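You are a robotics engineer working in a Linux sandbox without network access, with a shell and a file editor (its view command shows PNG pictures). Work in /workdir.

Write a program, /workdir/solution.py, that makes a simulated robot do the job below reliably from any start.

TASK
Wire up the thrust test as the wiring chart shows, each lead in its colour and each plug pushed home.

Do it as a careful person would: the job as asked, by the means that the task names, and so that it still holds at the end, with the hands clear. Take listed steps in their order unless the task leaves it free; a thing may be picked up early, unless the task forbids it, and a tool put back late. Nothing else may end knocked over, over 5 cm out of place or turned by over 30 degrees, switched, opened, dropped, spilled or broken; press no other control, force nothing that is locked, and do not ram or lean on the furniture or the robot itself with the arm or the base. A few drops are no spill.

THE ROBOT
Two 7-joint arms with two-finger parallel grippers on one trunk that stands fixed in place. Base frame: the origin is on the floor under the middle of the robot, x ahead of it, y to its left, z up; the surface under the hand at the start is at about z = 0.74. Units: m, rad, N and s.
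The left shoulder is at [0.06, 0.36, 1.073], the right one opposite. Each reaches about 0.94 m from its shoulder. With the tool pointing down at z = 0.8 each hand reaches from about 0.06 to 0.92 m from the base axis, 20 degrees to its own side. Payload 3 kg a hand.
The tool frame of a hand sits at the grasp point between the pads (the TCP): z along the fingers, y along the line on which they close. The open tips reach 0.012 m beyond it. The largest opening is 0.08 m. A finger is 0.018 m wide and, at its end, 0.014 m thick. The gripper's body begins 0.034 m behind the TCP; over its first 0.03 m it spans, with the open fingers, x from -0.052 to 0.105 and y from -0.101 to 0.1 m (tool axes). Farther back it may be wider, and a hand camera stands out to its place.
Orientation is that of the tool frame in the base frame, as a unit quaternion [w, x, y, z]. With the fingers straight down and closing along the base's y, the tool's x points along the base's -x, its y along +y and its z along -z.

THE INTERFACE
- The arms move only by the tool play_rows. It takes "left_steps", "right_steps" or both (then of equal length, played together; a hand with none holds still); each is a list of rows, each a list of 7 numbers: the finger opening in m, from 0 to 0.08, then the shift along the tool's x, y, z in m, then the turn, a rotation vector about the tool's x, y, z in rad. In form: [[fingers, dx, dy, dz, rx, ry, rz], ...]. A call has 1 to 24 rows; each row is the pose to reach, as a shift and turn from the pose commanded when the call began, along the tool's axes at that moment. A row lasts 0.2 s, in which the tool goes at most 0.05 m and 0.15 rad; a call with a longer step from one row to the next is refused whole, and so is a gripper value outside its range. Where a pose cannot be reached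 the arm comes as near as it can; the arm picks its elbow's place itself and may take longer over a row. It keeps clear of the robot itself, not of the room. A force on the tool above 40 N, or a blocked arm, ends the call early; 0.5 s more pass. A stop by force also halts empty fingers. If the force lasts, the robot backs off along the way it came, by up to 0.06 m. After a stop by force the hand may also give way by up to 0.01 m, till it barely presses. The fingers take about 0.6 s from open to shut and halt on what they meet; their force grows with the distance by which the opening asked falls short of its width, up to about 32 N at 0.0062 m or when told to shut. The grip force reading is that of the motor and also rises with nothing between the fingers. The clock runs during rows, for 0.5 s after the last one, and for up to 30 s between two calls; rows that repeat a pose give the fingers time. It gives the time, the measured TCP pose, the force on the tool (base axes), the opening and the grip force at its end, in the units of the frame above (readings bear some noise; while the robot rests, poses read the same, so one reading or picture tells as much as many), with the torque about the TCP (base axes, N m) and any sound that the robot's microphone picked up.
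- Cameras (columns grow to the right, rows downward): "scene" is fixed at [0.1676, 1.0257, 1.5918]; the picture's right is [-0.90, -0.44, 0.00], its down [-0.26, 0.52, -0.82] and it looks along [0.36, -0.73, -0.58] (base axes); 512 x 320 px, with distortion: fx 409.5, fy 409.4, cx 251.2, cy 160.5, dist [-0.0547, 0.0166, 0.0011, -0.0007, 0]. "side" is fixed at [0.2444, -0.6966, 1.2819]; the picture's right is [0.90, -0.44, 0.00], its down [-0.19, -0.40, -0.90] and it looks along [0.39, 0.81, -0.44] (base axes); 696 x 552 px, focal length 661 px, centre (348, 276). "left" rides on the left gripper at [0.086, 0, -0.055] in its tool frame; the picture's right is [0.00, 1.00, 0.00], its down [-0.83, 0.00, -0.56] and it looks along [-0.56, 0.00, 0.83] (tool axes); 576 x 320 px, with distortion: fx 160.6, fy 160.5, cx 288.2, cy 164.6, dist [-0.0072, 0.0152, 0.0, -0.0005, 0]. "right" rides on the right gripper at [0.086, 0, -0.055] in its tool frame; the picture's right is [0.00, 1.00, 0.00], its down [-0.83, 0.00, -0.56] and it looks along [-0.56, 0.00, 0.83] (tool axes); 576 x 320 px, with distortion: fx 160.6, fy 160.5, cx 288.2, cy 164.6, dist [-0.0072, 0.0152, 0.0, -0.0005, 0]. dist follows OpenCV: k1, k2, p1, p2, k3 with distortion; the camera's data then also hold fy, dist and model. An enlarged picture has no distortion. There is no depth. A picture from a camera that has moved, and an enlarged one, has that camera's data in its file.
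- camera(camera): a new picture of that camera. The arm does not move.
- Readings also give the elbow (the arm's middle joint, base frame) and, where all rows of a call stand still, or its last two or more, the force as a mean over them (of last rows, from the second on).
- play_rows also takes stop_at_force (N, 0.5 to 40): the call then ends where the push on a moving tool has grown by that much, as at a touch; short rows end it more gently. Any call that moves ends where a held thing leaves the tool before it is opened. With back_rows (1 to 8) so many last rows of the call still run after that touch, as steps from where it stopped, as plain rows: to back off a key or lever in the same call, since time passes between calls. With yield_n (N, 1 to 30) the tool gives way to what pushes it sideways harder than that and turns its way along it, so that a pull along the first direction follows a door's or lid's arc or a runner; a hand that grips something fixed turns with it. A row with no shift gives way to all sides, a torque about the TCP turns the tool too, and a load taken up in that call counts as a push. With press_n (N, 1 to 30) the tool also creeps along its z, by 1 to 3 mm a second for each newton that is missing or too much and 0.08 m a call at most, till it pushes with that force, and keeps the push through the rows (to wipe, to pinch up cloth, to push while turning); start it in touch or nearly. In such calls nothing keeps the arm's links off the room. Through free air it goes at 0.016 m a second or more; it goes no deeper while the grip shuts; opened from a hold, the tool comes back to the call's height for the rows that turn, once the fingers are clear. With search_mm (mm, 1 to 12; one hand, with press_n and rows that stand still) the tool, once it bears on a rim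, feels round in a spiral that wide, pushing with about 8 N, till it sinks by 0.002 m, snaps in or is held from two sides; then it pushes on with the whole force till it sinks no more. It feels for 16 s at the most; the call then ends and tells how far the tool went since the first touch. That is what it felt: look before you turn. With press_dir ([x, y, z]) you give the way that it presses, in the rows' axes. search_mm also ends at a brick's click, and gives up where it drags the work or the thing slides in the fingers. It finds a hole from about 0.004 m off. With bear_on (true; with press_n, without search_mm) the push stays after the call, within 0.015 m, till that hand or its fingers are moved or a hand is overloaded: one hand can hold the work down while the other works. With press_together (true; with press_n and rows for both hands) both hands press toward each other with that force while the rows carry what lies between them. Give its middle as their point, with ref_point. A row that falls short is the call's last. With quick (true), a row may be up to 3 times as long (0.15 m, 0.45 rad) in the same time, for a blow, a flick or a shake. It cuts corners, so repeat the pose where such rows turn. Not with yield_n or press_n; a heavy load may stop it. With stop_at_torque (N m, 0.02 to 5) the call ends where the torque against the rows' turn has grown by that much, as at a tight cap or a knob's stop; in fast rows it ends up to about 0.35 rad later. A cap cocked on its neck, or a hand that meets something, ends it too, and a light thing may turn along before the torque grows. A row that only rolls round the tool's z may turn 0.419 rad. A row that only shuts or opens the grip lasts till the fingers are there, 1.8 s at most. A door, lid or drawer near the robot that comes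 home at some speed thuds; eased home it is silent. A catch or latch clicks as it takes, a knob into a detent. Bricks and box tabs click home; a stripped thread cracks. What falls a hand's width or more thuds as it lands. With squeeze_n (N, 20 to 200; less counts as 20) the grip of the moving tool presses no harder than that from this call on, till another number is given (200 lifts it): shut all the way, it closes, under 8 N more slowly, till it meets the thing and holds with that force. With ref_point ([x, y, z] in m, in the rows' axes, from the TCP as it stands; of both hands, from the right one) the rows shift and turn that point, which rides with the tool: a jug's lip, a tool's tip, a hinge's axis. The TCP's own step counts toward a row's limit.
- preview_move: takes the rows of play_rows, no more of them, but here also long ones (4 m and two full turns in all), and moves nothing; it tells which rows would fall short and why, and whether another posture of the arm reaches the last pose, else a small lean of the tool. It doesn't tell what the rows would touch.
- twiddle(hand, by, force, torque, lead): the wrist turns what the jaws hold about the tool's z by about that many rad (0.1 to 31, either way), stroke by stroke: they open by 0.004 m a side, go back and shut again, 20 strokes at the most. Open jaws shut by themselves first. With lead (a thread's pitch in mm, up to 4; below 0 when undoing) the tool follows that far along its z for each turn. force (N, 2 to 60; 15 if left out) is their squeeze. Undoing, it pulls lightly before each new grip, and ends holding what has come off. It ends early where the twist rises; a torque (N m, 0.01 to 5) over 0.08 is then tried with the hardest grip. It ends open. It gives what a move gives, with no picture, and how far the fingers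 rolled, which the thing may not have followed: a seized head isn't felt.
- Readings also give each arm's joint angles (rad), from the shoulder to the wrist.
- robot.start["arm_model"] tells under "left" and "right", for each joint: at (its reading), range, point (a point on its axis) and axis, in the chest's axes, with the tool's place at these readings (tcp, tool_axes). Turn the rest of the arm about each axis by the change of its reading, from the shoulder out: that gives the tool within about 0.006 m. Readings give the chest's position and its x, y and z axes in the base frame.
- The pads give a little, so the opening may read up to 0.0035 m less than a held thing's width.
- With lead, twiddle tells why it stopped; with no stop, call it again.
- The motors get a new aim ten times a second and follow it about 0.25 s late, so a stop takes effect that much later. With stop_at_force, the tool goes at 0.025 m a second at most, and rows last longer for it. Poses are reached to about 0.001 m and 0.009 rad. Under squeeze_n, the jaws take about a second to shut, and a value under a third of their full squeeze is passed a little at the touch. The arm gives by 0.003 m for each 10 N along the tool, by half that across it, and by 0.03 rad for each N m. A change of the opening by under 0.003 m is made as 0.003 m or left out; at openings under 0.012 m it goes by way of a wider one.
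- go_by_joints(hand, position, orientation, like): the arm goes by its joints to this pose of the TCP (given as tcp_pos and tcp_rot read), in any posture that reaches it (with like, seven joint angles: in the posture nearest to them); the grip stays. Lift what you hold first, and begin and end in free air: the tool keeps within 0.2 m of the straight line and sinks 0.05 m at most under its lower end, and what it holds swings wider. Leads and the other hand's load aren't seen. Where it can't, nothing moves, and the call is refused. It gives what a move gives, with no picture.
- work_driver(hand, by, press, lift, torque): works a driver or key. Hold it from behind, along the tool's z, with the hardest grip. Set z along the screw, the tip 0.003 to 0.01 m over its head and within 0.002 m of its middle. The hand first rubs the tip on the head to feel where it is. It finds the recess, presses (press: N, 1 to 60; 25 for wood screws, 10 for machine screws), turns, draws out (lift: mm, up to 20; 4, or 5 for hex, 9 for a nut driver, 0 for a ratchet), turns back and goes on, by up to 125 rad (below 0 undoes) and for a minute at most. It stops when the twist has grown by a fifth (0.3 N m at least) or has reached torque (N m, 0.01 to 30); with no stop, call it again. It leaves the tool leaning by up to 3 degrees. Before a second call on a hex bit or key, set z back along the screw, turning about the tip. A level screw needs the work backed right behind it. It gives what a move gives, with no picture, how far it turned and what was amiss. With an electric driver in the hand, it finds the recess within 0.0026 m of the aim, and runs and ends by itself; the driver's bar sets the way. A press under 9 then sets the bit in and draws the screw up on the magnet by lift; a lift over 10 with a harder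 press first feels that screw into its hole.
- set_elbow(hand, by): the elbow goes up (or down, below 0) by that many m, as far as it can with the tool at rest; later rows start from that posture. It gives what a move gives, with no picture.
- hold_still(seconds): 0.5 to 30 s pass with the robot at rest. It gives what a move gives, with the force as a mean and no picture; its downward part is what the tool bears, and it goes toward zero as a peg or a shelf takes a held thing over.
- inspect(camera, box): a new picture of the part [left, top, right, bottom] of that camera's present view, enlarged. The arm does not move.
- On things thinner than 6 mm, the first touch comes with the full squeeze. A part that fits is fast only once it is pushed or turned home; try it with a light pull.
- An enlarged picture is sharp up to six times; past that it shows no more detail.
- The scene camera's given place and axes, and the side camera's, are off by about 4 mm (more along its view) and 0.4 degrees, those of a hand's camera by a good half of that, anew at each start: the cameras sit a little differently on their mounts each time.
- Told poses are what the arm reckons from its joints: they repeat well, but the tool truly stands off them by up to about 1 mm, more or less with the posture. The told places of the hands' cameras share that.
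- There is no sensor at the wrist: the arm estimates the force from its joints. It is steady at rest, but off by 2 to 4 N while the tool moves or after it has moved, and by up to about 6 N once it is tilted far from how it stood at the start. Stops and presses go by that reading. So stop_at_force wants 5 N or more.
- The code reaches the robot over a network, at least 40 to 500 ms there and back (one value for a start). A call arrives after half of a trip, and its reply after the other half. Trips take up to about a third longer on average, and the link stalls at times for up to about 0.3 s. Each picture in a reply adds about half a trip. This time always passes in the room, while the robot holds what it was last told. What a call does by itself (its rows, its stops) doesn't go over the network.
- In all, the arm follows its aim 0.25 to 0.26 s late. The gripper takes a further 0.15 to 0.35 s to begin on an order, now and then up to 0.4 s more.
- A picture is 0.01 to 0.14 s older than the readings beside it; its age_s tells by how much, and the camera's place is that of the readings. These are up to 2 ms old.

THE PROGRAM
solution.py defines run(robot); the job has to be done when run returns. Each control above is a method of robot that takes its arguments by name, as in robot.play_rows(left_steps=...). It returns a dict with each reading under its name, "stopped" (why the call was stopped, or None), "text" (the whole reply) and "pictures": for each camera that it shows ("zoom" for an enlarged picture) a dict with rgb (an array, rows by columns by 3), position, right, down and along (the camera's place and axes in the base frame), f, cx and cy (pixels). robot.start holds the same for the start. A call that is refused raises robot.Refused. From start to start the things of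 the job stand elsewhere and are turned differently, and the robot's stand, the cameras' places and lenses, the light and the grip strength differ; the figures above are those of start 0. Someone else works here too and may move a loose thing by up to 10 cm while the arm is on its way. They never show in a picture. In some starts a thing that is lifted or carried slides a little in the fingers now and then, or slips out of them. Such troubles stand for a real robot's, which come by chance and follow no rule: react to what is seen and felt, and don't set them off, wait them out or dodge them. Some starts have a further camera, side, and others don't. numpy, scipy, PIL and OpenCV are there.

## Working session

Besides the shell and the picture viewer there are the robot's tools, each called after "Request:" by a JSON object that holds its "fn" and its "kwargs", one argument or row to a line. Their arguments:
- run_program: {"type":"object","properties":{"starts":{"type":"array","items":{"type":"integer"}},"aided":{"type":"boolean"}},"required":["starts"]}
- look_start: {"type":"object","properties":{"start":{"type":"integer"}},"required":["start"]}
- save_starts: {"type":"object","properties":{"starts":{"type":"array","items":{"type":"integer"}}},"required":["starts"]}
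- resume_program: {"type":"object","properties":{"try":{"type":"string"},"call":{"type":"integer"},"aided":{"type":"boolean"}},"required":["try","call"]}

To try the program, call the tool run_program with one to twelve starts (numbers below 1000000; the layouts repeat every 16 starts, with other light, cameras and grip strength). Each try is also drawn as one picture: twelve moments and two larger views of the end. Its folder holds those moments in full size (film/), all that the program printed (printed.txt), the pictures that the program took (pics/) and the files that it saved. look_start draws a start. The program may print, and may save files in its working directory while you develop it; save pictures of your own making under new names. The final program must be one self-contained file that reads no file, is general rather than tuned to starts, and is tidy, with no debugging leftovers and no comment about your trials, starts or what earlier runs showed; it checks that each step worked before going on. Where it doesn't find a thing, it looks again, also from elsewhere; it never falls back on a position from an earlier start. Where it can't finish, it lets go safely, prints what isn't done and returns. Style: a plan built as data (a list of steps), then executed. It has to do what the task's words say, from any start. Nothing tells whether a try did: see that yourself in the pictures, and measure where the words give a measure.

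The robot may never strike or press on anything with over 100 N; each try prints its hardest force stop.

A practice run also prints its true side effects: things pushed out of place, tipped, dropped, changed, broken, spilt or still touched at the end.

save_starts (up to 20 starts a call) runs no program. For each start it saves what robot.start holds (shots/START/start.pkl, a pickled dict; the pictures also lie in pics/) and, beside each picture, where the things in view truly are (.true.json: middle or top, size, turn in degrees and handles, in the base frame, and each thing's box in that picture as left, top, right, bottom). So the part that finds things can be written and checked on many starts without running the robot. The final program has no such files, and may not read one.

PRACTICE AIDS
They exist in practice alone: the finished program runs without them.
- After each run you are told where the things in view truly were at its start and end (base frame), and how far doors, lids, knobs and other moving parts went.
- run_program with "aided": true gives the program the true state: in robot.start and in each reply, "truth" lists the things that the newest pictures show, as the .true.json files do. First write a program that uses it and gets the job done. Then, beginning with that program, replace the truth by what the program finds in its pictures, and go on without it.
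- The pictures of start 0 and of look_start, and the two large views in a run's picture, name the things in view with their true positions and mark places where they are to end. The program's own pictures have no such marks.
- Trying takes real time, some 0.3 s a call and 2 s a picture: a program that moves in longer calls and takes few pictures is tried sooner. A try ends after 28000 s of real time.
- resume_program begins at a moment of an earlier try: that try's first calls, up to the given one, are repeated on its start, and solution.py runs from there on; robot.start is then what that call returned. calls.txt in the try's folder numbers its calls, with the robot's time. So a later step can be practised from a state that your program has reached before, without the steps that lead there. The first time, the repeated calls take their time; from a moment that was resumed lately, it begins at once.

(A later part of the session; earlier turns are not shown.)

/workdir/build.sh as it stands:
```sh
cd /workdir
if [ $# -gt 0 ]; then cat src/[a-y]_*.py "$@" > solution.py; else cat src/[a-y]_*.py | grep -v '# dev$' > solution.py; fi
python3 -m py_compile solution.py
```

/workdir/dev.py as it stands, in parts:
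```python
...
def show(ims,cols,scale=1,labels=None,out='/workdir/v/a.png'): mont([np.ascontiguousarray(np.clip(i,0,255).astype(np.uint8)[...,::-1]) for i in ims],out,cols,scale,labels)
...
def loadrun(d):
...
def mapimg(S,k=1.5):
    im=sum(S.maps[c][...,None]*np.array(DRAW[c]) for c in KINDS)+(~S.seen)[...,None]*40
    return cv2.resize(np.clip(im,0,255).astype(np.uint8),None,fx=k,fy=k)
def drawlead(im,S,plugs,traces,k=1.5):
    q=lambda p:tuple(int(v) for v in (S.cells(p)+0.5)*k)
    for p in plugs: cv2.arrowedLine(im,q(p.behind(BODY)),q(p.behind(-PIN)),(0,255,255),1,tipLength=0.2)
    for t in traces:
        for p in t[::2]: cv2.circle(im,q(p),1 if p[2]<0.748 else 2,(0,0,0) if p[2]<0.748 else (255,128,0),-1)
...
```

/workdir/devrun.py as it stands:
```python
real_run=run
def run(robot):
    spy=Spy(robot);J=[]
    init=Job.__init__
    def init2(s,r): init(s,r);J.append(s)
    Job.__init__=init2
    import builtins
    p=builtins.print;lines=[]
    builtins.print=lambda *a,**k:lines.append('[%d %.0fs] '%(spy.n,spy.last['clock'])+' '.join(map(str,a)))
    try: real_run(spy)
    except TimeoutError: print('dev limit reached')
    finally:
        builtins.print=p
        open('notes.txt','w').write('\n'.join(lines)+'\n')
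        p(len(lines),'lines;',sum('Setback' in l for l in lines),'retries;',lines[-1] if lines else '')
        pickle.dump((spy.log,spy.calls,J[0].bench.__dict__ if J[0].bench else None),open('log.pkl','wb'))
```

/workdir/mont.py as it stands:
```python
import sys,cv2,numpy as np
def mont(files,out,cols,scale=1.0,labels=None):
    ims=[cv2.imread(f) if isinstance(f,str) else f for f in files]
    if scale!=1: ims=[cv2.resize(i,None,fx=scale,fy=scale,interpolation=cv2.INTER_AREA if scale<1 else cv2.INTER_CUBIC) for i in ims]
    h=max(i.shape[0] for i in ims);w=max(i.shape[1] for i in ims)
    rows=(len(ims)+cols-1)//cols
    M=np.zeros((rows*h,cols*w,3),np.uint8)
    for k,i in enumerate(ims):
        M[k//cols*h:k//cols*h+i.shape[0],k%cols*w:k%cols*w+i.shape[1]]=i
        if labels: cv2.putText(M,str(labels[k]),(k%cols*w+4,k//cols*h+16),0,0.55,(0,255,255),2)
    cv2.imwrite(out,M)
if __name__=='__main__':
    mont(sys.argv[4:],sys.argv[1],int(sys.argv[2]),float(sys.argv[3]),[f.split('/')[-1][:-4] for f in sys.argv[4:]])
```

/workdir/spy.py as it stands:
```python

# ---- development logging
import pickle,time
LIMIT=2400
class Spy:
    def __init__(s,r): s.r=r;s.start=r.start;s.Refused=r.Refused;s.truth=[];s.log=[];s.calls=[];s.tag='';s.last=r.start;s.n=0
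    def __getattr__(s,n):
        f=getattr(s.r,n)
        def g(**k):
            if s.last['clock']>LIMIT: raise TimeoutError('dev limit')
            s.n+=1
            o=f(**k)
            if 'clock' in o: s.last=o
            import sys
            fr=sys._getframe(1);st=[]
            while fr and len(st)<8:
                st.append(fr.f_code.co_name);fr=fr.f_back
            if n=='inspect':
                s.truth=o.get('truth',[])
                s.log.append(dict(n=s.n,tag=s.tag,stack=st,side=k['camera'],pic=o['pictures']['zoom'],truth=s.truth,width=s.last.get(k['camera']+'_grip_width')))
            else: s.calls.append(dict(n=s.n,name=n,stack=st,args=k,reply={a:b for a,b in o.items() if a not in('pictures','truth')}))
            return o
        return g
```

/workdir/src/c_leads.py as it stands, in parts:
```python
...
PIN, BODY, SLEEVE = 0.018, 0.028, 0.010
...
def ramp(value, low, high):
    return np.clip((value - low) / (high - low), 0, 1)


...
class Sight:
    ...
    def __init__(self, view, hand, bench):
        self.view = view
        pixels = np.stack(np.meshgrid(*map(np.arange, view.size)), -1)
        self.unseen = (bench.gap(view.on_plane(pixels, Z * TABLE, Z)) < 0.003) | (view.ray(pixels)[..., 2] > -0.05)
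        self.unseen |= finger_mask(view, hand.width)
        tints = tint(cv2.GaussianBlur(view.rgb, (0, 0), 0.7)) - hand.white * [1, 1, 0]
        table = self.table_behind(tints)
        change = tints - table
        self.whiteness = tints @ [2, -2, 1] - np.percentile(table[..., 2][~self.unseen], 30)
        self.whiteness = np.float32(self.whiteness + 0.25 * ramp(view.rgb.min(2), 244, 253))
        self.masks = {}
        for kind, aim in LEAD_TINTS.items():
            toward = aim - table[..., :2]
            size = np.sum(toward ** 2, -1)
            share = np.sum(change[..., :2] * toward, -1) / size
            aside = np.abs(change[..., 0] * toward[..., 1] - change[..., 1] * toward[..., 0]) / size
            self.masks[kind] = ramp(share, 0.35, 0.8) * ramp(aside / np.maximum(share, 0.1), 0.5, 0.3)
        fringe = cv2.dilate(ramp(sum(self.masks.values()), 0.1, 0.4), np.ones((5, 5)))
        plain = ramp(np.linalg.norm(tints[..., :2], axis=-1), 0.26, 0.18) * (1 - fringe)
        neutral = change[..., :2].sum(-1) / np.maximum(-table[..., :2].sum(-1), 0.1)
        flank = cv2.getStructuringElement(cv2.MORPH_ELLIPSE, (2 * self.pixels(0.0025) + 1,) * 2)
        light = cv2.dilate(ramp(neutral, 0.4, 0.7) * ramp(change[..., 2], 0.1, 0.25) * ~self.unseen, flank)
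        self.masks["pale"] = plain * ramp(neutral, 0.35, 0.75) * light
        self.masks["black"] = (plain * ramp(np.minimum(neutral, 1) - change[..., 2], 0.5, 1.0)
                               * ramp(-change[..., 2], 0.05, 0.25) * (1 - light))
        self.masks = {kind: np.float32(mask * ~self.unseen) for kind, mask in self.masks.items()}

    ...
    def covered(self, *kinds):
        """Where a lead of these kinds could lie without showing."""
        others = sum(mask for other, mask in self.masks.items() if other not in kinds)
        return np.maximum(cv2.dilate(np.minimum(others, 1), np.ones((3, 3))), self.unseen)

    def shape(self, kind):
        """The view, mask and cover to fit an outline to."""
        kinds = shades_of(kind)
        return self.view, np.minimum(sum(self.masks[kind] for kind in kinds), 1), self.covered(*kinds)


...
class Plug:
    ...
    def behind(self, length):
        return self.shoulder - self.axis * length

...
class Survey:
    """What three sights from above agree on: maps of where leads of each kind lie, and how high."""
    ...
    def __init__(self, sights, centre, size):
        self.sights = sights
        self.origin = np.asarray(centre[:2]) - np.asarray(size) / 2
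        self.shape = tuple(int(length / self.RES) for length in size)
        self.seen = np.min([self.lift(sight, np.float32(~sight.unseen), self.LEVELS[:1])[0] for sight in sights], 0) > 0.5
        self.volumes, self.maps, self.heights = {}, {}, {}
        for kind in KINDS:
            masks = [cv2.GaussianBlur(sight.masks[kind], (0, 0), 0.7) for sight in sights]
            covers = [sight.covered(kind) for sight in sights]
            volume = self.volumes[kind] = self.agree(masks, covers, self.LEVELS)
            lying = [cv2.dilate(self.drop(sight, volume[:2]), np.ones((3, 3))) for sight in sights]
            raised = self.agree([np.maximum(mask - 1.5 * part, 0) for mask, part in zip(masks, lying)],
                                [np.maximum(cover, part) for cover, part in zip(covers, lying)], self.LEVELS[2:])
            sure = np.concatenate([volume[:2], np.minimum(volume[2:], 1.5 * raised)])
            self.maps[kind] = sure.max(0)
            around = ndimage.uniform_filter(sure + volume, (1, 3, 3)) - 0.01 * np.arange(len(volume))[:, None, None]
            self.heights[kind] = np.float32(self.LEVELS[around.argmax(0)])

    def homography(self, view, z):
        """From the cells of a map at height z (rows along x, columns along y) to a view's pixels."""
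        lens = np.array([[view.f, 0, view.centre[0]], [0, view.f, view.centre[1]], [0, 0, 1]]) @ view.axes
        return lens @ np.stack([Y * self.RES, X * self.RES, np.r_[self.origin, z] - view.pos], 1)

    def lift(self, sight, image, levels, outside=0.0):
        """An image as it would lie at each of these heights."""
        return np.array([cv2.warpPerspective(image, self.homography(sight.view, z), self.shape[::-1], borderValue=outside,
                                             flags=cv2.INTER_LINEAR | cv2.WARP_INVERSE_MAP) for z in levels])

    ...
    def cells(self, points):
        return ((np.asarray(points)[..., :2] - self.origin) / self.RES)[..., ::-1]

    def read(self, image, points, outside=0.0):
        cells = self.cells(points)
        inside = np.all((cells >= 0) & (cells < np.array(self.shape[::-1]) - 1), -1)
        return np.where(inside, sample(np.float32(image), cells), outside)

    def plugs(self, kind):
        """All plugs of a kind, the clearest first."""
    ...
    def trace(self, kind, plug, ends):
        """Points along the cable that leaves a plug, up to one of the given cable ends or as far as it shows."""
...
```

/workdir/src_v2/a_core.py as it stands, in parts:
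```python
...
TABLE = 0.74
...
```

```bash
cd /workdir; cat > t22.py <<'E'
from dev import *
ims=[]
for d,n in zip(sys.argv[1::2],sys.argv[2::2]):
    log,calls,B,sight=loadrun(d)
    L=[l for l in log if 'survey' in l['stack']]
    t=next(L[i:i+3] for i in range(0,len(L),3) if L[i+2]['n']>=int(n))
    ss=[sight(l) for l in t];v=ss[1].view;c=v.pos-0.32*(Z-0.45*B.inward)
    S=Survey(ss,c,(0.4,0.48));P=S.plugs('pale')
    g=min(P,key=S.whiteness);cc=S.cells(g.behind(0.09)).astype(int)
    crop=lambda im:cv2.getRectSubPix(np.float32(im),(100,150),(float(cc[0]),float(cc[1])))[::-1,::-1]
    for s in ss:
        H=S.homography(s.view,TABLE+0.002)
        ims.append(crop(cv2.warpPerspective(s.view.rgb,H,S.shape[::-1],flags=cv2.INTER_LINEAR|cv2.WARP_INVERSE_MAP)))
    for s in ss: ims.append(crop(S.lift(s,s.masks['pale'],[TABLE+0.002])[0])[...,None].repeat(3,2)*255)
    im=mapimg(S,1);ims.append(crop(im));drawlead(im,S,[],[S.trace('pale',p,[q.behind(BODY+SLEEVE) for q in P if q is not p]) for p in P],1);ims.append(crop(im))
show(ims,8,2.2)
E
python3 t22.py runs/011_start21 74 runs/011_start3 74 runs/011_start3 180 runs/012_start42 74
```

```text
(no output)
```

View /workdir/v/a.png

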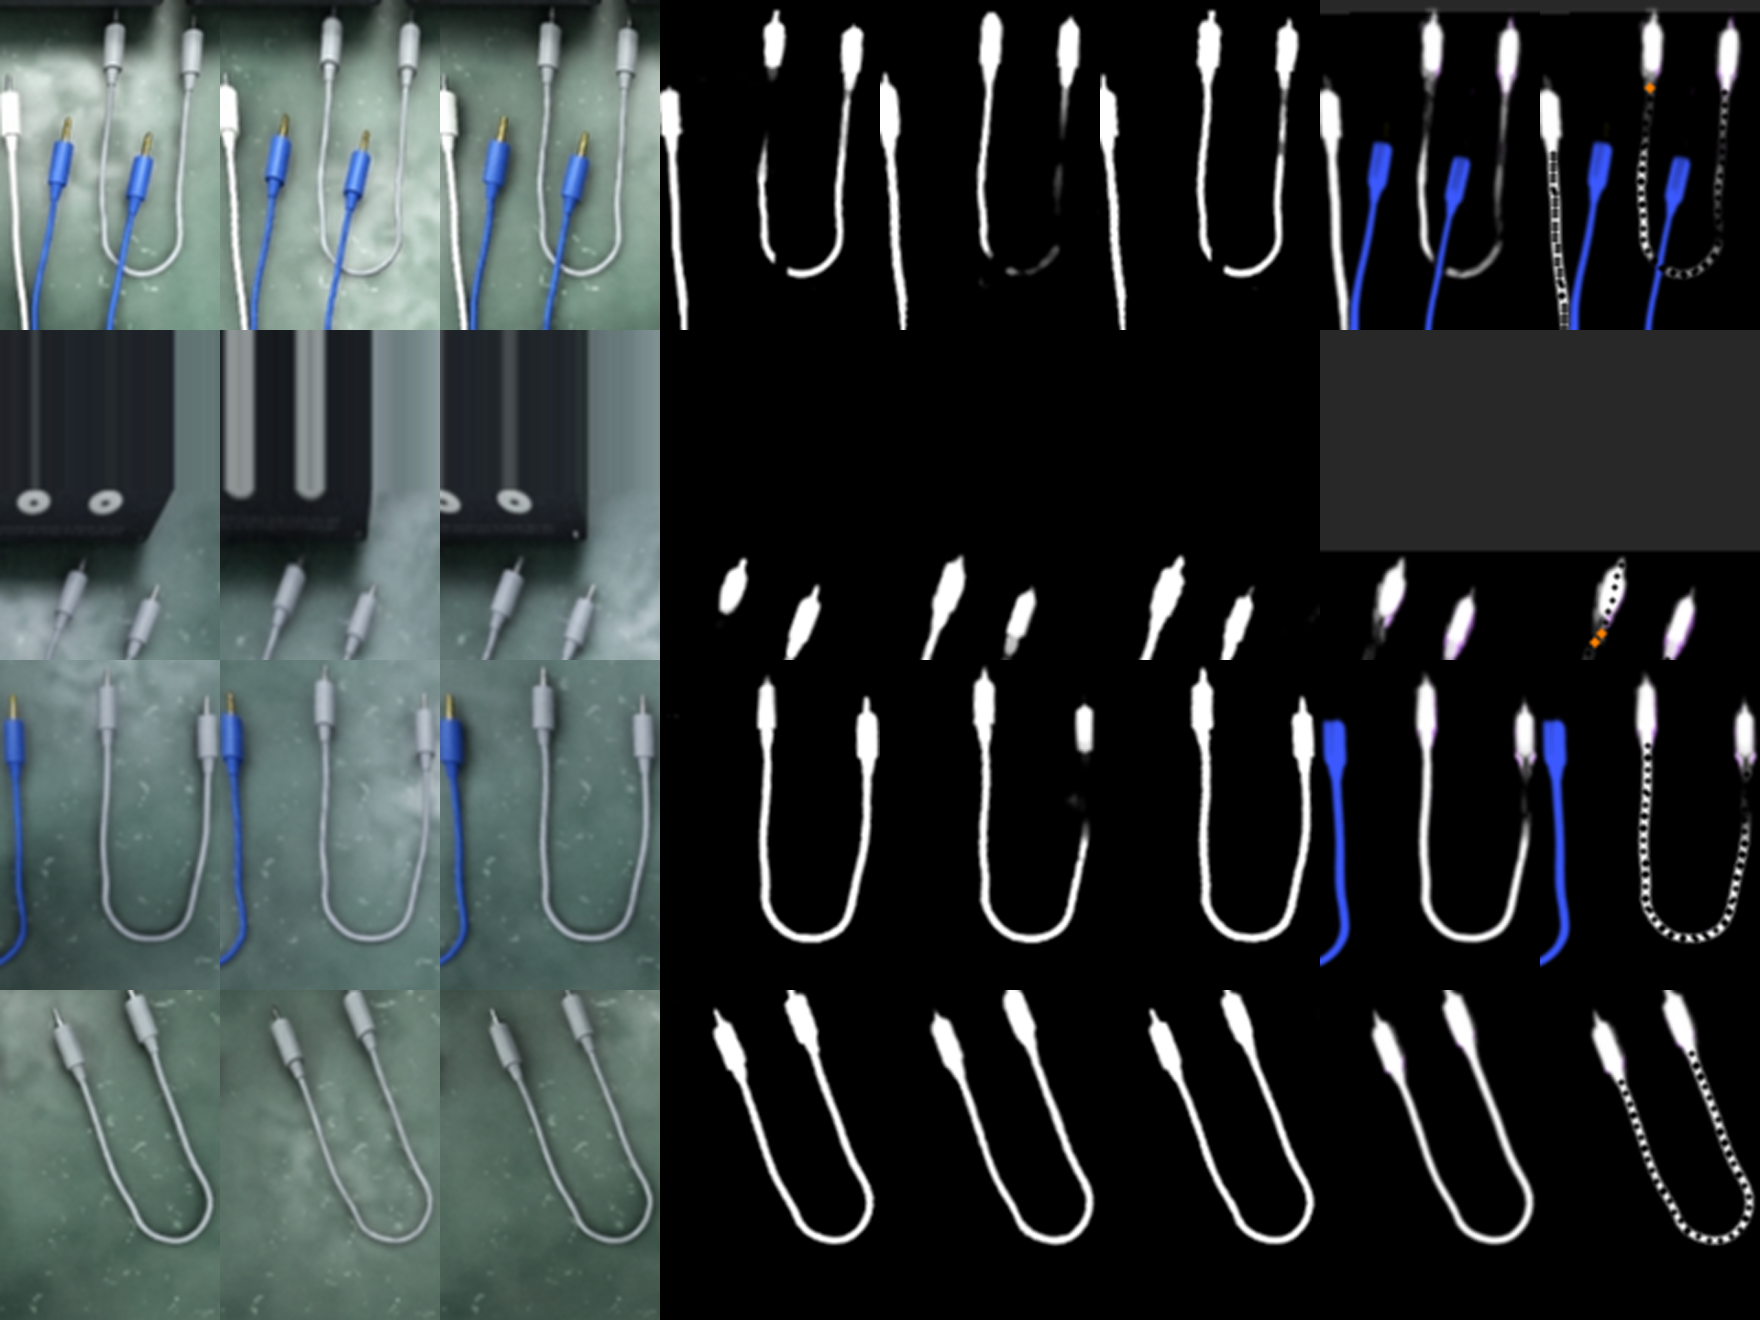

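```bash
cd /workdir; python3 - <<'E'
def sub(f,a,b):
    s=open(f).read();assert s.count(a)==1,(f,a,s.count(a));open(f,'w').write(s.replace(a,b))
c='src/c_leads.py';e='src/e_job.py'
sub(c,'''        self.whiteness = tints @ [2, -2, 1] - np.percentile(table[..., 2][~self.unseen], 30)
        self.whiteness = np.float32(self.whiteness + 0.25 * ramp(view.rgb.min(2), 244, 253))
''','''        matt = np.percentile(table[..., 2][~self.unseen], 30)
        self.whiteness = np.float32(tints @ [2, -2, 1] - matt + 0.25 * ramp(view.rgb.min(2), 244, 253))
        self.glare = np.float32(ramp(table[..., 2] - matt, 0.15, 0.3))
''')
sub(c,'''            covers = [sight.covered(kind) for sight in sights]
''','''            covers = [np.maximum(sight.covered(kind), sight.glare * (kind == "pale")) for sight in sights]
''')
E
python3 t22.py runs/011_start21 74 runs/011_start3 74 runs/011_start3 180;  python3 t21.py runs/011_start21 > /tmp/o1 & python3 t21.py runs/011_start3 > /tmp/o2; wait; cat /tmp/o1 /tmp/o2
```

```text
runs/011_start21 52 miss [] false []
   {'black': [69, 69, 69, 69, 69, 69, 69, 69, 91], 'pale': [24, 24, 24, 24, 25, 25, 25, 25, 39, 39, 70, 70, 70, 70, 70, 70, 70, 70, 70, 70, 71, 71, 89, 89, 89, 89, 89, 89, 89, 89, 89, 89, 89, 89, 90, 90, 96]}
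runs/011_start3 45 miss [] false []
   {'black': [1, 69, 69, 69, 69, 69, 69, 69, 69, 78], 'pale': [1, 16, 20, 24, 24, 26, 33, 34, 34, 35, 47, 69, 69, 70, 70, 70, 70, 70, 70, 70, 70, 70, 70, 70, 70, 89, 89, 89, 89, 89, 89, 90, 90, 96]}
```

View /workdir/v/a.png

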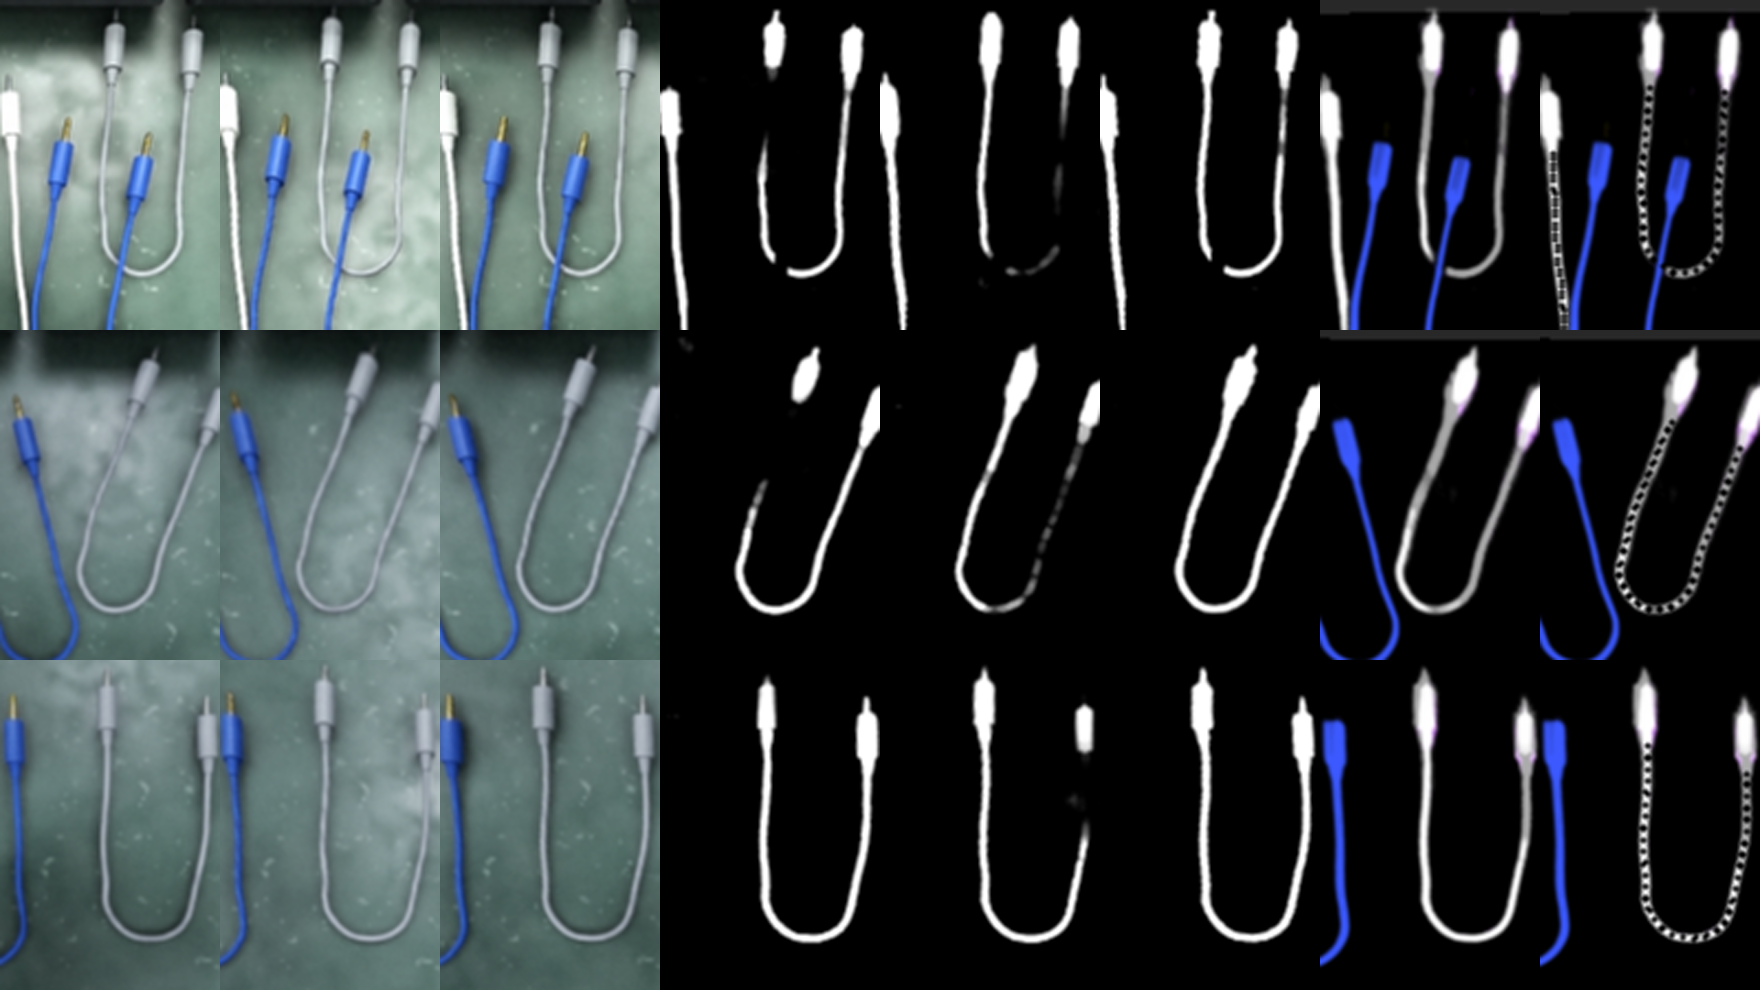

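```bash
cd /workdir; bash build.sh spy.py devrun.py; python3 -m pyflakes solution.py 2>/dev/null | head
```

```text
(no output)
```

Request:
{"fn": "run_program", "kwargs": {
  "starts": [0,1,2,4,6,7,8,9],
  "aided": true
}}

```text
start 0: the program ran to its end; ended at 1495 s after 818 calls; force stops 0; side effects: none; picture: runs/013_start0/film.png
truly, at the start (base frame, m): black lead middle [0.502, 0.347, 0.743]; black plug middle [0.576, 0.41, 0.746], turned -65.0 degrees; black plug middle [0.598, 0.363, 0.746], turned -65.0 degrees; green lead middle [0.492, 0.231, 0.742]; green plug middle [0.569, 0.304, 0.746], turned -60.0 degrees; green plug middle [0.595, 0.259, 0.746], turned -60.0 degrees; red lead middle [0.601, 0.221, 0.745]; red plug middle [0.701, 0.223, 0.746], turned -112.0 degrees; red plug middle [0.681, 0.175, 0.746], turned -113.0 degrees; yellow lead middle [0.55, 0.067, 0.742]; yellow plug middle [0.648, 0.098, 0.746], turned -87.0 degrees; yellow plug middle [0.65, 0.046, 0.746], turned -87.0 degrees; white lead middle [0.557, -0.029, 0.742]; white plug middle [0.664, 0.01, 0.746], turned -83.0 degrees; white plug middle [0.671, -0.042, 0.746], turned -83.0 degrees; blue lead middle [0.591, -0.152, 0.743]
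truly, at the end (base frame, m): black lead middle [0.663, 0.317, 0.761]; black plug middle [0.75, 0.384, 0.78], turned -90.0 degrees; black plug middle [0.75, 0.26, 0.78], turned -90.0 degrees; green lead middle [0.691, 0.06, 0.777]; green plug middle [0.75, 0.174, 0.78], turned -90.0 degrees; green plug middle [0.75, -0.071, 0.78], turned -90.0 degrees; red lead middle [0.663, 0.365, 0.766]; red plug middle [0.75, 0.426, 0.78], turned -90.0 degrees; red plug middle [0.75, 0.303, 0.78], turned -90.0 degrees; yellow lead middle [0.67, 0.113, 0.761]; yellow plug middle [0.75, 0.216, 0.78], turned -90.0 degrees; yellow plug middle [0.75, 0.015, 0.78], turned -90.0 degrees; white lead middle [0.672, -0.055, 0.763]; white plug middle [0.748, 0.087, 0.78], turned -90.0 degrees; white plug middle [0.748, -0.198, 0.78], turned -91.0 degrees; blue lead middle [0.667, 0.054, 0.762]
137 lines; 4 retries; [818 1495s] All plugs are home.

start 1: the program ran to its end; ended at 1304 s after 805 calls; force stops 0; side effects: none; picture: runs/013_start1/film.png
truly, at the start (base frame, m): black lead middle [0.504, 0.344, 0.744]; black plug middle [0.567, 0.416, 0.746], turned -54.0 degrees; black plug middle [0.591, 0.384, 0.747], turned -50.0 degrees; green lead middle [0.532, 0.306, 0.744]; green plug middle [0.64, 0.306, 0.746], turned -103.0 degrees; green plug middle [0.625, 0.258, 0.746], turned -105.0 degrees; red lead middle [0.502, 0.194, 0.743]; red plug middle [0.6, 0.199, 0.746], turned -103.0 degrees; red plug middle [0.588, 0.148, 0.746], turned -103.0 degrees; yellow lead middle [0.636, 0.036, 0.746]; yellow plug middle [0.706, 0.104, 0.746], turned -54.0 degrees; yellow plug middle [0.737, 0.062, 0.746], turned -54.0 degrees; white lead middle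 [0.533, 0.021, 0.742]; white plug middle [0.646, -0.002, 0.746], turned -114.0 degrees; white plug middle [0.624, -0.049, 0.746], turned -114.0 degrees; blue lead middle [0.636, -0.151, 0.743]
truly, at the end (base frame, m): black lead middle [0.677, 0.316, 0.764]; black plug middle [0.75, 0.383, 0.78], turned -90.0 degrees; black plug middle [0.75, 0.259, 0.78], turned -90.0 degrees; green lead middle [0.672, 0.047, 0.768]; green plug middle [0.748, 0.173, 0.78], turned -90.0 degrees; green plug middle [0.749, -0.071, 0.78], turned -90.0 degrees; red lead middle [0.663, 0.368, 0.76]; red plug middle [0.75, 0.426, 0.78], turned -90.0 degrees; red plug middle [0.75, 0.302, 0.78], turned -90.0 degrees; yellow lead middle [0.672, 0.113, 0.762]; yellow plug middle [0.75, 0.216, 0.78], turned -90.0 degrees; yellow plug middle [0.75, 0.014, 0.78], turned -90.0 degrees; white lead middle [0.672, -0.055, 0.764]; white plug middle [0.748, 0.087, 0.78], turned -89.0 degrees; white plug middle [0.748, -0.198, 0.78], turned -90.0 degrees; blue lead middle [0.667, 0.054, 0.763]
119 lines; 2 retries; [805 1304s] All plugs are home.

start 2: the program ran to its end; ended at 1586 s after 867 calls; force stops 1, the hardest at 43 N; side effects: none; picture: runs/013_start2/film.png
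truly, at the start (base frame, m): black lead middle [0.643, 0.389, 0.743]; black plug middle [0.713, 0.456, 0.746], turned -61.0 degrees; black plug middle [0.739, 0.41, 0.746], turned -64.0 degrees; green lead middle [0.655, 0.342, 0.745]; green plug middle [0.764, 0.326, 0.746], turned -109.0 degrees; green plug middle [0.74, 0.283, 0.746], turned -109.0 degrees; red lead middle [0.598, 0.192, 0.743]; red plug middle [0.685, 0.234, 0.746], turned -80.0 degrees; red plug middle [0.694, 0.182, 0.746], turned -80.0 degrees; yellow lead middle [0.612, 0.079, 0.742]; yellow plug middle [0.703, 0.124, 0.746], turned -78.0 degrees; yellow plug middle [0.714, 0.073, 0.746], turned -79.0 degrees; white lead middle [0.63, -0.024, 0.742]; white plug middle [0.73, 0.03, 0.746], turned -75.0 degrees; white plug middle [0.744, -0.02, 0.746], turned -75.0 degrees; blue lead middle [0.621, -0.101, 0.743]
truly, at the end (base frame, m): black lead middle [0.712, 0.316, 0.762]; black plug middle [0.798, 0.383, 0.78], turned -90.0 degrees; black plug middle [0.798, 0.26, 0.78], turned -90.0 degrees; green lead middle [0.744, 0.043, 0.775]; green plug middle [0.8, -0.071, 0.78], turned -90.0 degrees; green plug middle [0.8, 0.173, 0.78], turned -90.0 degrees; red lead middle [0.713, 0.368, 0.763]; red plug middle [0.799, 0.426, 0.78], turned -90.0 degrees; red plug middle [0.8, 0.302, 0.78], turned -90.0 degrees; yellow lead middle [0.72, 0.113, 0.761]; yellow plug middle [0.8, 0.216, 0.78], turned -90.0 degrees; yellow plug middle [0.8, 0.015, 0.78], turned -90.0 degrees; white lead middle [0.722, -0.055, 0.761]; white plug middle [0.798, 0.087, 0.78], turned -89.0 degrees; white plug middle [0.798, -0.198, 0.78], turned -91.0 degrees; blue lead middle [0.719, 0.055, 0.76]
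156 lines; 7 retries; [867 1586s] All plugs are home.

start 4: the program ran to its end; ended at 1307 s after 754 calls; force stops 0; side effects: none; picture: runs/013_start4/film.png
truly, at the start (base frame, m): black lead middle [0.629, 0.33, 0.743]; black plug middle [0.724, 0.349, 0.746], turned -94.0 degrees; black plug middle [0.72, 0.298, 0.746], turned -94.0 degrees; green lead middle [0.597, 0.189, 0.742]; green plug middle [0.688, 0.245, 0.746], turned -73.0 degrees; green plug middle [0.704, 0.195, 0.746], turned -73.0 degrees; red lead middle [0.664, 0.104, 0.743]; red plug middle [0.761, 0.112, 0.746], turned -101.0 degrees; red plug middle [0.751, 0.061, 0.746], turned -101.0 degrees; yellow lead middle [0.641, -0.009, 0.742]; yellow plug middle [0.742, 0.007, 0.746], turned -96.0 degrees; yellow plug middle [0.736, -0.045, 0.746], turned -96.0 degrees; white lead middle [0.627, -0.122, 0.743]; white plug middle [0.735, -0.087, 0.746], turned -81.0 degrees; white plug middle [0.741, -0.133, 0.746], turned -92.0 degrees; blue lead middle [0.611, -0.142, 0.745]
truly, at the end (base frame, m): black lead middle [0.713, 0.217, 0.761]; black plug middle [0.8, 0.283, 0.78], turned -90.0 degrees; black plug middle [0.8, 0.159, 0.78], turned -90.0 degrees; green lead middle [0.723, -0.053, 0.768]; green plug middle [0.8, 0.073, 0.78], turned -90.0 degrees; green plug middle [0.8, -0.172, 0.78], turned -90.0 degrees; red lead middle [0.713, 0.269, 0.762]; red plug middle [0.799, 0.326, 0.78], turned -90.0 degrees; red plug middle [0.8, 0.202, 0.78], turned -90.0 degrees; yellow lead middle [0.719, 0.013, 0.763]; yellow plug middle [0.8, 0.116, 0.78], turned -90.0 degrees; yellow plug middle [0.799, -0.086, 0.78], turned -90.0 degrees; white lead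 middle [0.722, -0.153, 0.764]; white plug middle [0.798, -0.013, 0.78], turned -89.0 degrees; white plug middle [0.797, -0.299, 0.78], turned -90.0 degrees; blue lead middle [0.718, -0.041, 0.764]
110 lines; 1 retries; [754 1307s] All plugs are home.

start 6: the program ran to its end; ended at 2300 s after 1276 calls; force stops 2, the hardest at 42 N; side effects: none; picture: runs/013_start6/film.png
truly, at the start (base frame, m): black lead middle [0.531, 0.434, 0.743]; black plug middle [0.627, 0.42, 0.746], turned -113.0 degrees; black plug middle [0.607, 0.373, 0.746], turned -113.0 degrees; green lead middle [0.559, 0.293, 0.742]; green plug middle [0.659, 0.329, 0.746], turned -84.0 degrees; green plug middle [0.665, 0.277, 0.746], turned -84.0 degrees; red lead middle [0.581, 0.149, 0.743]; red plug middle [0.658, 0.208, 0.746], turned -68.0 degrees; red plug middle [0.678, 0.16, 0.746], turned -68.0 degrees; yellow lead middle [0.55, 0.053, 0.742]; yellow plug middle [0.638, 0.107, 0.746], turned -73.0 degrees; yellow plug middle [0.653, 0.057, 0.746], turned -73.0 degrees; white lead middle [0.612, 0.019, 0.744]; white plug middle [0.728, 0.033, 0.746], turned -103.0 degrees; white plug middle [0.717, -0.018, 0.746], turned -103.0 degrees; blue lead middle [0.579, -0.085, 0.743]
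truly, at the end (base frame, m): black lead middle [0.663, 0.317, 0.761]; black plug middle [0.75, 0.383, 0.78], turned -90.0 degrees; black plug middle [0.75, 0.259, 0.78], turned -90.0 degrees; green lead middle [0.674, 0.046, 0.768]; green plug middle [0.75, 0.173, 0.78], turned -91.0 degrees; green plug middle [0.749, -0.072, 0.78], turned -90.0 degrees; red lead middle [0.666, 0.371, 0.761]; red plug middle [0.75, 0.426, 0.78], turned -90.0 degrees; red plug middle [0.75, 0.302, 0.78], turned -90.0 degrees; yellow lead middle [0.67, 0.112, 0.761]; yellow plug middle [0.75, 0.216, 0.78], turned -90.0 degrees; yellow plug middle [0.75, 0.014, 0.78], turned -90.0 degrees; white lead middle [0.693, -0.064, 0.772]; white plug middle [0.748, 0.087, 0.78], turned -89.0 degrees; white plug middle [0.748, -0.199, 0.78], turned -90.0 degrees; blue lead middle [0.667, 0.055, 0.763]
189 lines; 8 retries; [1276 2300s] All plugs are home.

start 7: the program ran to its end; ended at 1392 s after 696 calls; force stops 0; side effects: none; picture: runs/013_start7/film.png
truly, at the start (base frame, m): black lead middle [0.541, 0.426, 0.743]; black plug middle [0.635, 0.404, 0.746], turned -118.0 degrees; black plug middle [0.611, 0.358, 0.746], turned -118.0 degrees; green lead middle [0.59, 0.309, 0.742]; green plug middle [0.697, 0.345, 0.746], turned -82.0 degrees; green plug middle [0.689, 0.3, 0.746], turned -82.0 degrees; red lead middle [0.606, 0.24, 0.743]; red plug middle [0.704, 0.244, 0.746], turned -100.0 degrees; red plug middle [0.692, 0.195, 0.746], turned -105.0 degrees; yellow lead middle [0.542, 0.088, 0.742]; yellow plug middle [0.642, 0.107, 0.746], turned -94.0 degrees; yellow plug middle [0.638, 0.055, 0.746], turned -94.0 degrees; white lead middle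 [0.615, -0.045, 0.742]; white plug middle [0.711, 0.019, 0.746], turned -70.0 degrees; white plug middle [0.729, -0.03, 0.746], turned -70.0 degrees; blue lead middle [0.604, -0.134, 0.743]
truly, at the end (base frame, m): black lead middle [0.663, 0.317, 0.761]; black plug middle [0.75, 0.383, 0.78], turned -91.0 degrees; black plug middle [0.75, 0.259, 0.78], turned -90.0 degrees; green lead middle [0.674, 0.047, 0.767]; green plug middle [0.75, 0.173, 0.78], turned -90.0 degrees; green plug middle [0.75, -0.072, 0.78], turned -90.0 degrees; red lead middle [0.662, 0.368, 0.762]; red plug middle [0.749, 0.426, 0.78], turned -90.0 degrees; red plug middle [0.75, 0.302, 0.78], turned -90.0 degrees; yellow lead middle [0.67, 0.113, 0.761]; yellow plug middle [0.75, 0.216, 0.78], turned -91.0 degrees; yellow plug middle [0.75, 0.014, 0.78], turned -90.0 degrees; white lead middle [0.672, -0.055, 0.761]; white plug middle [0.748, 0.087, 0.78], turned -89.0 degrees; white plug middle [0.748, -0.198, 0.78], turned -91.0 degrees; blue lead middle [0.668, 0.054, 0.761]
117 lines; 0 retries; [696 1392s] All plugs are home.

start 8: the program ran to its end; ended at 1445 s after 799 calls; force stops 0; side effects: none; picture: runs/013_start8/film.png
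truly, at the start (base frame, m): black lead middle [0.622, 0.429, 0.743]; black plug middle [0.718, 0.414, 0.746], turned -114.0 degrees; black plug middle [0.697, 0.367, 0.746], turned -114.0 degrees; green lead middle [0.518, 0.295, 0.742]; green plug middle [0.624, 0.287, 0.746], turned -108.0 degrees; green plug middle [0.608, 0.238, 0.746], turned -108.0 degrees; red lead middle [0.551, 0.152, 0.743]; red plug middle [0.645, 0.176, 0.746], turned -91.0 degrees; red plug middle [0.644, 0.124, 0.746], turned -91.0 degrees; yellow lead middle [0.617, 0.034, 0.742]; yellow plug middle [0.707, 0.081, 0.746], turned -77.0 degrees; yellow plug middle [0.719, 0.03, 0.746], turned -77.0 degrees; white lead middle [0.547, -0.07, 0.742]; white plug middle [0.661, -0.054, 0.746], turned -96.0 degrees; white plug middle [0.656, -0.106, 0.746], turned -96.0 degrees; blue lead middle [0.557, -0.156, 0.743]
truly, at the end (base frame, m): black lead middle [0.663, 0.268, 0.761]; black plug middle [0.75, 0.333, 0.78], turned -90.0 degrees; black plug middle [0.75, 0.209, 0.78], turned -90.0 degrees; green lead middle [0.672, -0.004, 0.767]; green plug middle [0.75, 0.123, 0.78], turned -90.0 degrees; green plug middle [0.749, -0.122, 0.78], turned -90.0 degrees; red lead middle [0.663, 0.32, 0.763]; red plug middle [0.75, 0.376, 0.78], turned -90.0 degrees; red plug middle [0.749, 0.252, 0.78], turned -90.0 degrees; yellow lead middle [0.668, 0.064, 0.761]; yellow plug middle [0.75, 0.166, 0.78], turned -90.0 degrees; yellow plug middle [0.748, -0.036, 0.78], turned -90.0 degrees; white lead middle [0.671, -0.106, 0.764]; white plug middle [0.748, 0.037, 0.78], turned -89.0 degrees; white plug middle [0.748, -0.248, 0.78], turned -90.0 degrees; blue lead middle [0.668, 0.008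, 0.763]
129 lines; 0 retries; [799 1445s] All plugs are home.

start 9: the program ran to its end; ended at 1199 s after 681 calls; force stops 0; side effects: none; picture: runs/013_start9/film.png
truly, at the start (base frame, m): black lead middle [0.493, 0.331, 0.743]; black plug middle [0.581, 0.372, 0.746], turned -80.0 degrees; black plug middle [0.59, 0.321, 0.746], turned -80.0 degrees; green lead middle [0.511, 0.212, 0.742]; green plug middle [0.599, 0.272, 0.746], turned -69.0 degrees; green plug middle [0.618, 0.224, 0.746], turned -69.0 degrees; red lead middle [0.513, 0.125, 0.743]; red plug middle [0.603, 0.163, 0.746], turned -83.0 degrees; red plug middle [0.609, 0.112, 0.746], turned -83.0 degrees; yellow lead middle [0.622, 0.0, 0.742]; yellow plug middle [0.708, 0.055, 0.746], turned -72.0 degrees; yellow plug middle [0.724, 0.006, 0.746], turned -74.0 degrees; white lead middle [0.548, -0.064, 0.742]; white plug middle [0.667, -0.076, 0.746], turned -107.0 degrees; white plug middle [0.647, -0.094, 0.746], turned -92.0 degrees; blue lead middle [0.626, -0.22, 0.743]
truly, at the end (base frame, m): black lead middle [0.664, 0.265, 0.762]; black plug middle [0.75, 0.334, 0.78], turned -90.0 degrees; black plug middle [0.75, 0.21, 0.78], turned -90.0 degrees; green lead middle [0.673, -0.003, 0.767]; green plug middle [0.75, 0.123, 0.78], turned -90.0 degrees; green plug middle [0.75, -0.121, 0.78], turned -90.0 degrees; red lead middle [0.663, 0.318, 0.761]; red plug middle [0.75, 0.376, 0.78], turned -90.0 degrees; red plug middle [0.75, 0.253, 0.78], turned -90.0 degrees; yellow lead middle [0.67, 0.062, 0.761]; yellow plug middle [0.75, 0.166, 0.78], turned -90.0 degrees; yellow plug middle [0.75, -0.035, 0.78], turned -90.0 degrees; white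 lead middle [0.671, -0.105, 0.764]; white plug middle [0.748, 0.037, 0.78], turned -89.0 degrees; white plug middle [0.748, -0.248, 0.78], turned -90.0 degrees; blue lead middle [0.668, 0.008, 0.763]
105 lines; 0 retries; [681 1199s] All plugs are home.
```

```bash
cd /workdir; grep -E "^\S+ \S+ (black|   (lean|touch|search|push|seat black))" runs/013_start2/notes.txt | grep -A14 "black ->" | cut -c1-130 | head -50; echo; grep -A7 "green ->" runs/013_start1/notes.txt | cut -c1-130 | tail -22; grep "seat" runs/013_start1/notes.txt | cut -c1-50 | tail -14 | awk '{printf "%s %s %s; ",$4,$6,$8}'; echo; grep Setback runs/013_*/notes.txt | cut -c6-150
```

```text
[417 808s] black -> 3: gap 0.150 left 0.307 yaw 1 z 0.745 clutter 0.0
[427 827s]    lean 19.6 hold [-15.9   0.   15.1] fingers 7.8
[430 837s]    touch 7.0 [-2.  0. -2.] 
[431 839s]    push 5.7 [-0.  0. -0.]  True
[432 842s]    push -2.1 [-21.   2.   5.]  False
[439 851s]    seat black out 0.8 share 0.72 [0.72, 0.62, 0.12, 0.03, 0.03]
[445 858s] black -> 1: gap 0.174 left 0.374 yaw 95 z 0.747 clutter 0.0
[464 896s] black -> 1: gap 0.133 left 0.297 yaw 38 z 0.746 clutter 0.0
[474 917s]    lean 26.6 hold [-15.4   0.   14.6] fingers 6.1
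[477 927s]    touch 12.2 [ 1. -0. -1.] 
[478 944s]    search [ 5.9  0.8 -0. ] [-12.   5.  10.]  False
[479 946s]    push 3.6 [-29.   5.  13.]  False
[480 949s]    push -5.8 [ 0.  0. -2.] snap True
[499 977s]    lean 22.2 hold [-15.5   0.   15.5] fingers 6.6
[502 987s]    touch 7.1 [-0. -0. -2.] 
[503 990s]    push 1.9 [-13.  -2.   3.] snap False
[522 1026s]    lean 24.3 hold [-15.2   0.   15.7] fingers 7.5
[525 1036s]    touch 4.0 [ 2.  2. -0.] 
[526 1038s]    push 0.9 [-10.   1.   1.]  False
[527 1040s]    push -0.8 [-22.   2.   4.] snap False
[637 1235s]    seat black out 1.2 share 0.94 [0.94, 0.94, 0.22, 0.12, 0.09]
[649 1246s]    seat black out 0.6 share 0.94 [0.94, 0.88, 0.25, 0.16, 0.12]

[634 1062s] green -> 10: gap 0.176 left 0.229 yaw -76 z 0.746 clutter 0.0
[634 1062s]    rearrange behind 0.017 clutter 0 cost 0.30 by [-0.    -0.413 -0.006] turn 76 -> gap 0.160 left -0.168 yaw -0
[660 1099s] green -> 10: gap 0.157 left -0.176 yaw -29 z 0.747 clutter 0.0
[671 1119s]    lean 22.6 hold [-15.8   0.   15.7] fingers 7.3
[674 1128s]    touch 6.0 [-2.  3. -0.] 
[675 1131s]    push 0.9 [-13.   2.   2.] snap False
[690 1150s] green -> 5: gap 0.175 left 0.103 yaw 91 z 0.745 clutter 0.0
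[690 1150s]    rearrange behind 0.017 clutter 0 cost 0.02 by [-0.018 -0.054 -0.005] turn -91 -> gap 0.175 left 0.033 yaw -0
[710 1183s] green -> 5: gap 0.180 left 0.047 yaw 50 z 0.745 clutter 0.0
[710 1183s]    rearrange behind 0.017 clutter 0 cost 0.02 by [-0.002 -0.002 -0.005] turn -50 -> gap 0.175 left 0.033 yaw -0
[729 1211s] green -> 5: gap 0.172 left 0.046 yaw 41 z 0.745 clutter 0.0
[739 1229s]    lean 23.2 hold [-14.9   0.   14.5] fingers 6.8
[742 1238s]    touch 11.2 [ 0.  2. -1.] 
[743 1254s]    search [ 6.9  0.4 -1.3] [-1.  4. -3.]  True
[744 1256s]    push 4.9 [-2.  6.  0.] snap True
[751 1264s]    seat red out 0.5 share 0.78 [0.75, 0.78, 0.19, 0.25, 0.09]
[755 1266s]    seat black out -1.2 share 0.84 [0.84, 0.12, 0.22, 0.16, 0.19]
[759 1268s]    seat red out -0.7 share 0.84 [0.84, 0.69, 0.19, 0.09, 0.06]
red 0.5 0.78; black -1.2 0.84; red -0.7 0.84; black -1.1 0.78; yellow 0.3 0.66; green 1.2 0.53; blue 0.4 0.75; pale -0.1 0.50; yellow 1.3 0.47; blue -0.0 0.75; green 0.6 0.44; pale -0.7 0.78; pale -0.2 0.69; pale -0.8 0.66; 
013_start0/notes.txt:[518 1002s] Setback: the hand met something on its way down to the red lead.
013_start0/notes.txt:[532 1022s] Setback: the hand met something on its way down to the red lead.
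013_start0/notes.txt:[546 1040s] Setback: the hand met something on its way down to the red lead.
013_start0/notes.txt:[560 1064s] Setback: the hand met something on its way down to the red lead.
013_start1/notes.txt:[466 782s] Setback: the hand met something on its way down to the black lead.
013_start1/notes.txt:[480 799s] Setback: the hand met something on its way down to the black lead.
013_start2/notes.txt:[558 1094s] Setback: the hand met something on its way down to the green lead.
013_start2/notes.txt:[572 1117s] Setback: the hand met something on its way down to the green lead.
013_start2/notes.txt:[613 1199s] Setback: the fingers closed to 5.5 mm at the green lead.
013_start2/notes.txt:[626 1223s] Setback: the fingers closed to 5.7 mm at the green lead.
013_start2/notes.txt:[695 1304s] Setback: the hand met something on its way down to the green lead.
013_start2/notes.txt:[707 1329s] Setback: the fingers closed to 5.7 mm at the green lead.
013_start2/notes.txt:[738 1385s] Setback: the hand met something on its way down to the green lead.
013_start4/notes.txt:[293 484s] Setback: the white plug is no longer where it was seen.
013_start6/notes.txt:[314 549s] Setback: the fingers closed to 0.0 mm at the white lead.
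013_start6/notes.txt:[331 575s] Setback: the fingers closed to 0.0 mm at the white lead.
013_start6/notes.txt:[348 601s] Setback: the fingers closed to 0.0 mm at the white lead.
013_start6/notes.txt:[365 628s] Setback: the fingers closed to 0.0 mm at the white lead.
013_start6/notes.txt:[751 1407s] Setback: the green lead is not plugged in yet.
013_start6/notes.txt:[865 1609s] Setback: the green lead is not plugged in yet.
013_start6/notes.txt:[979 1821s] Setback: the green lead is not plugged in yet.
013_start6/notes.txt:[1093 2034s] Setback: the green lead is not plugged in yet.
```

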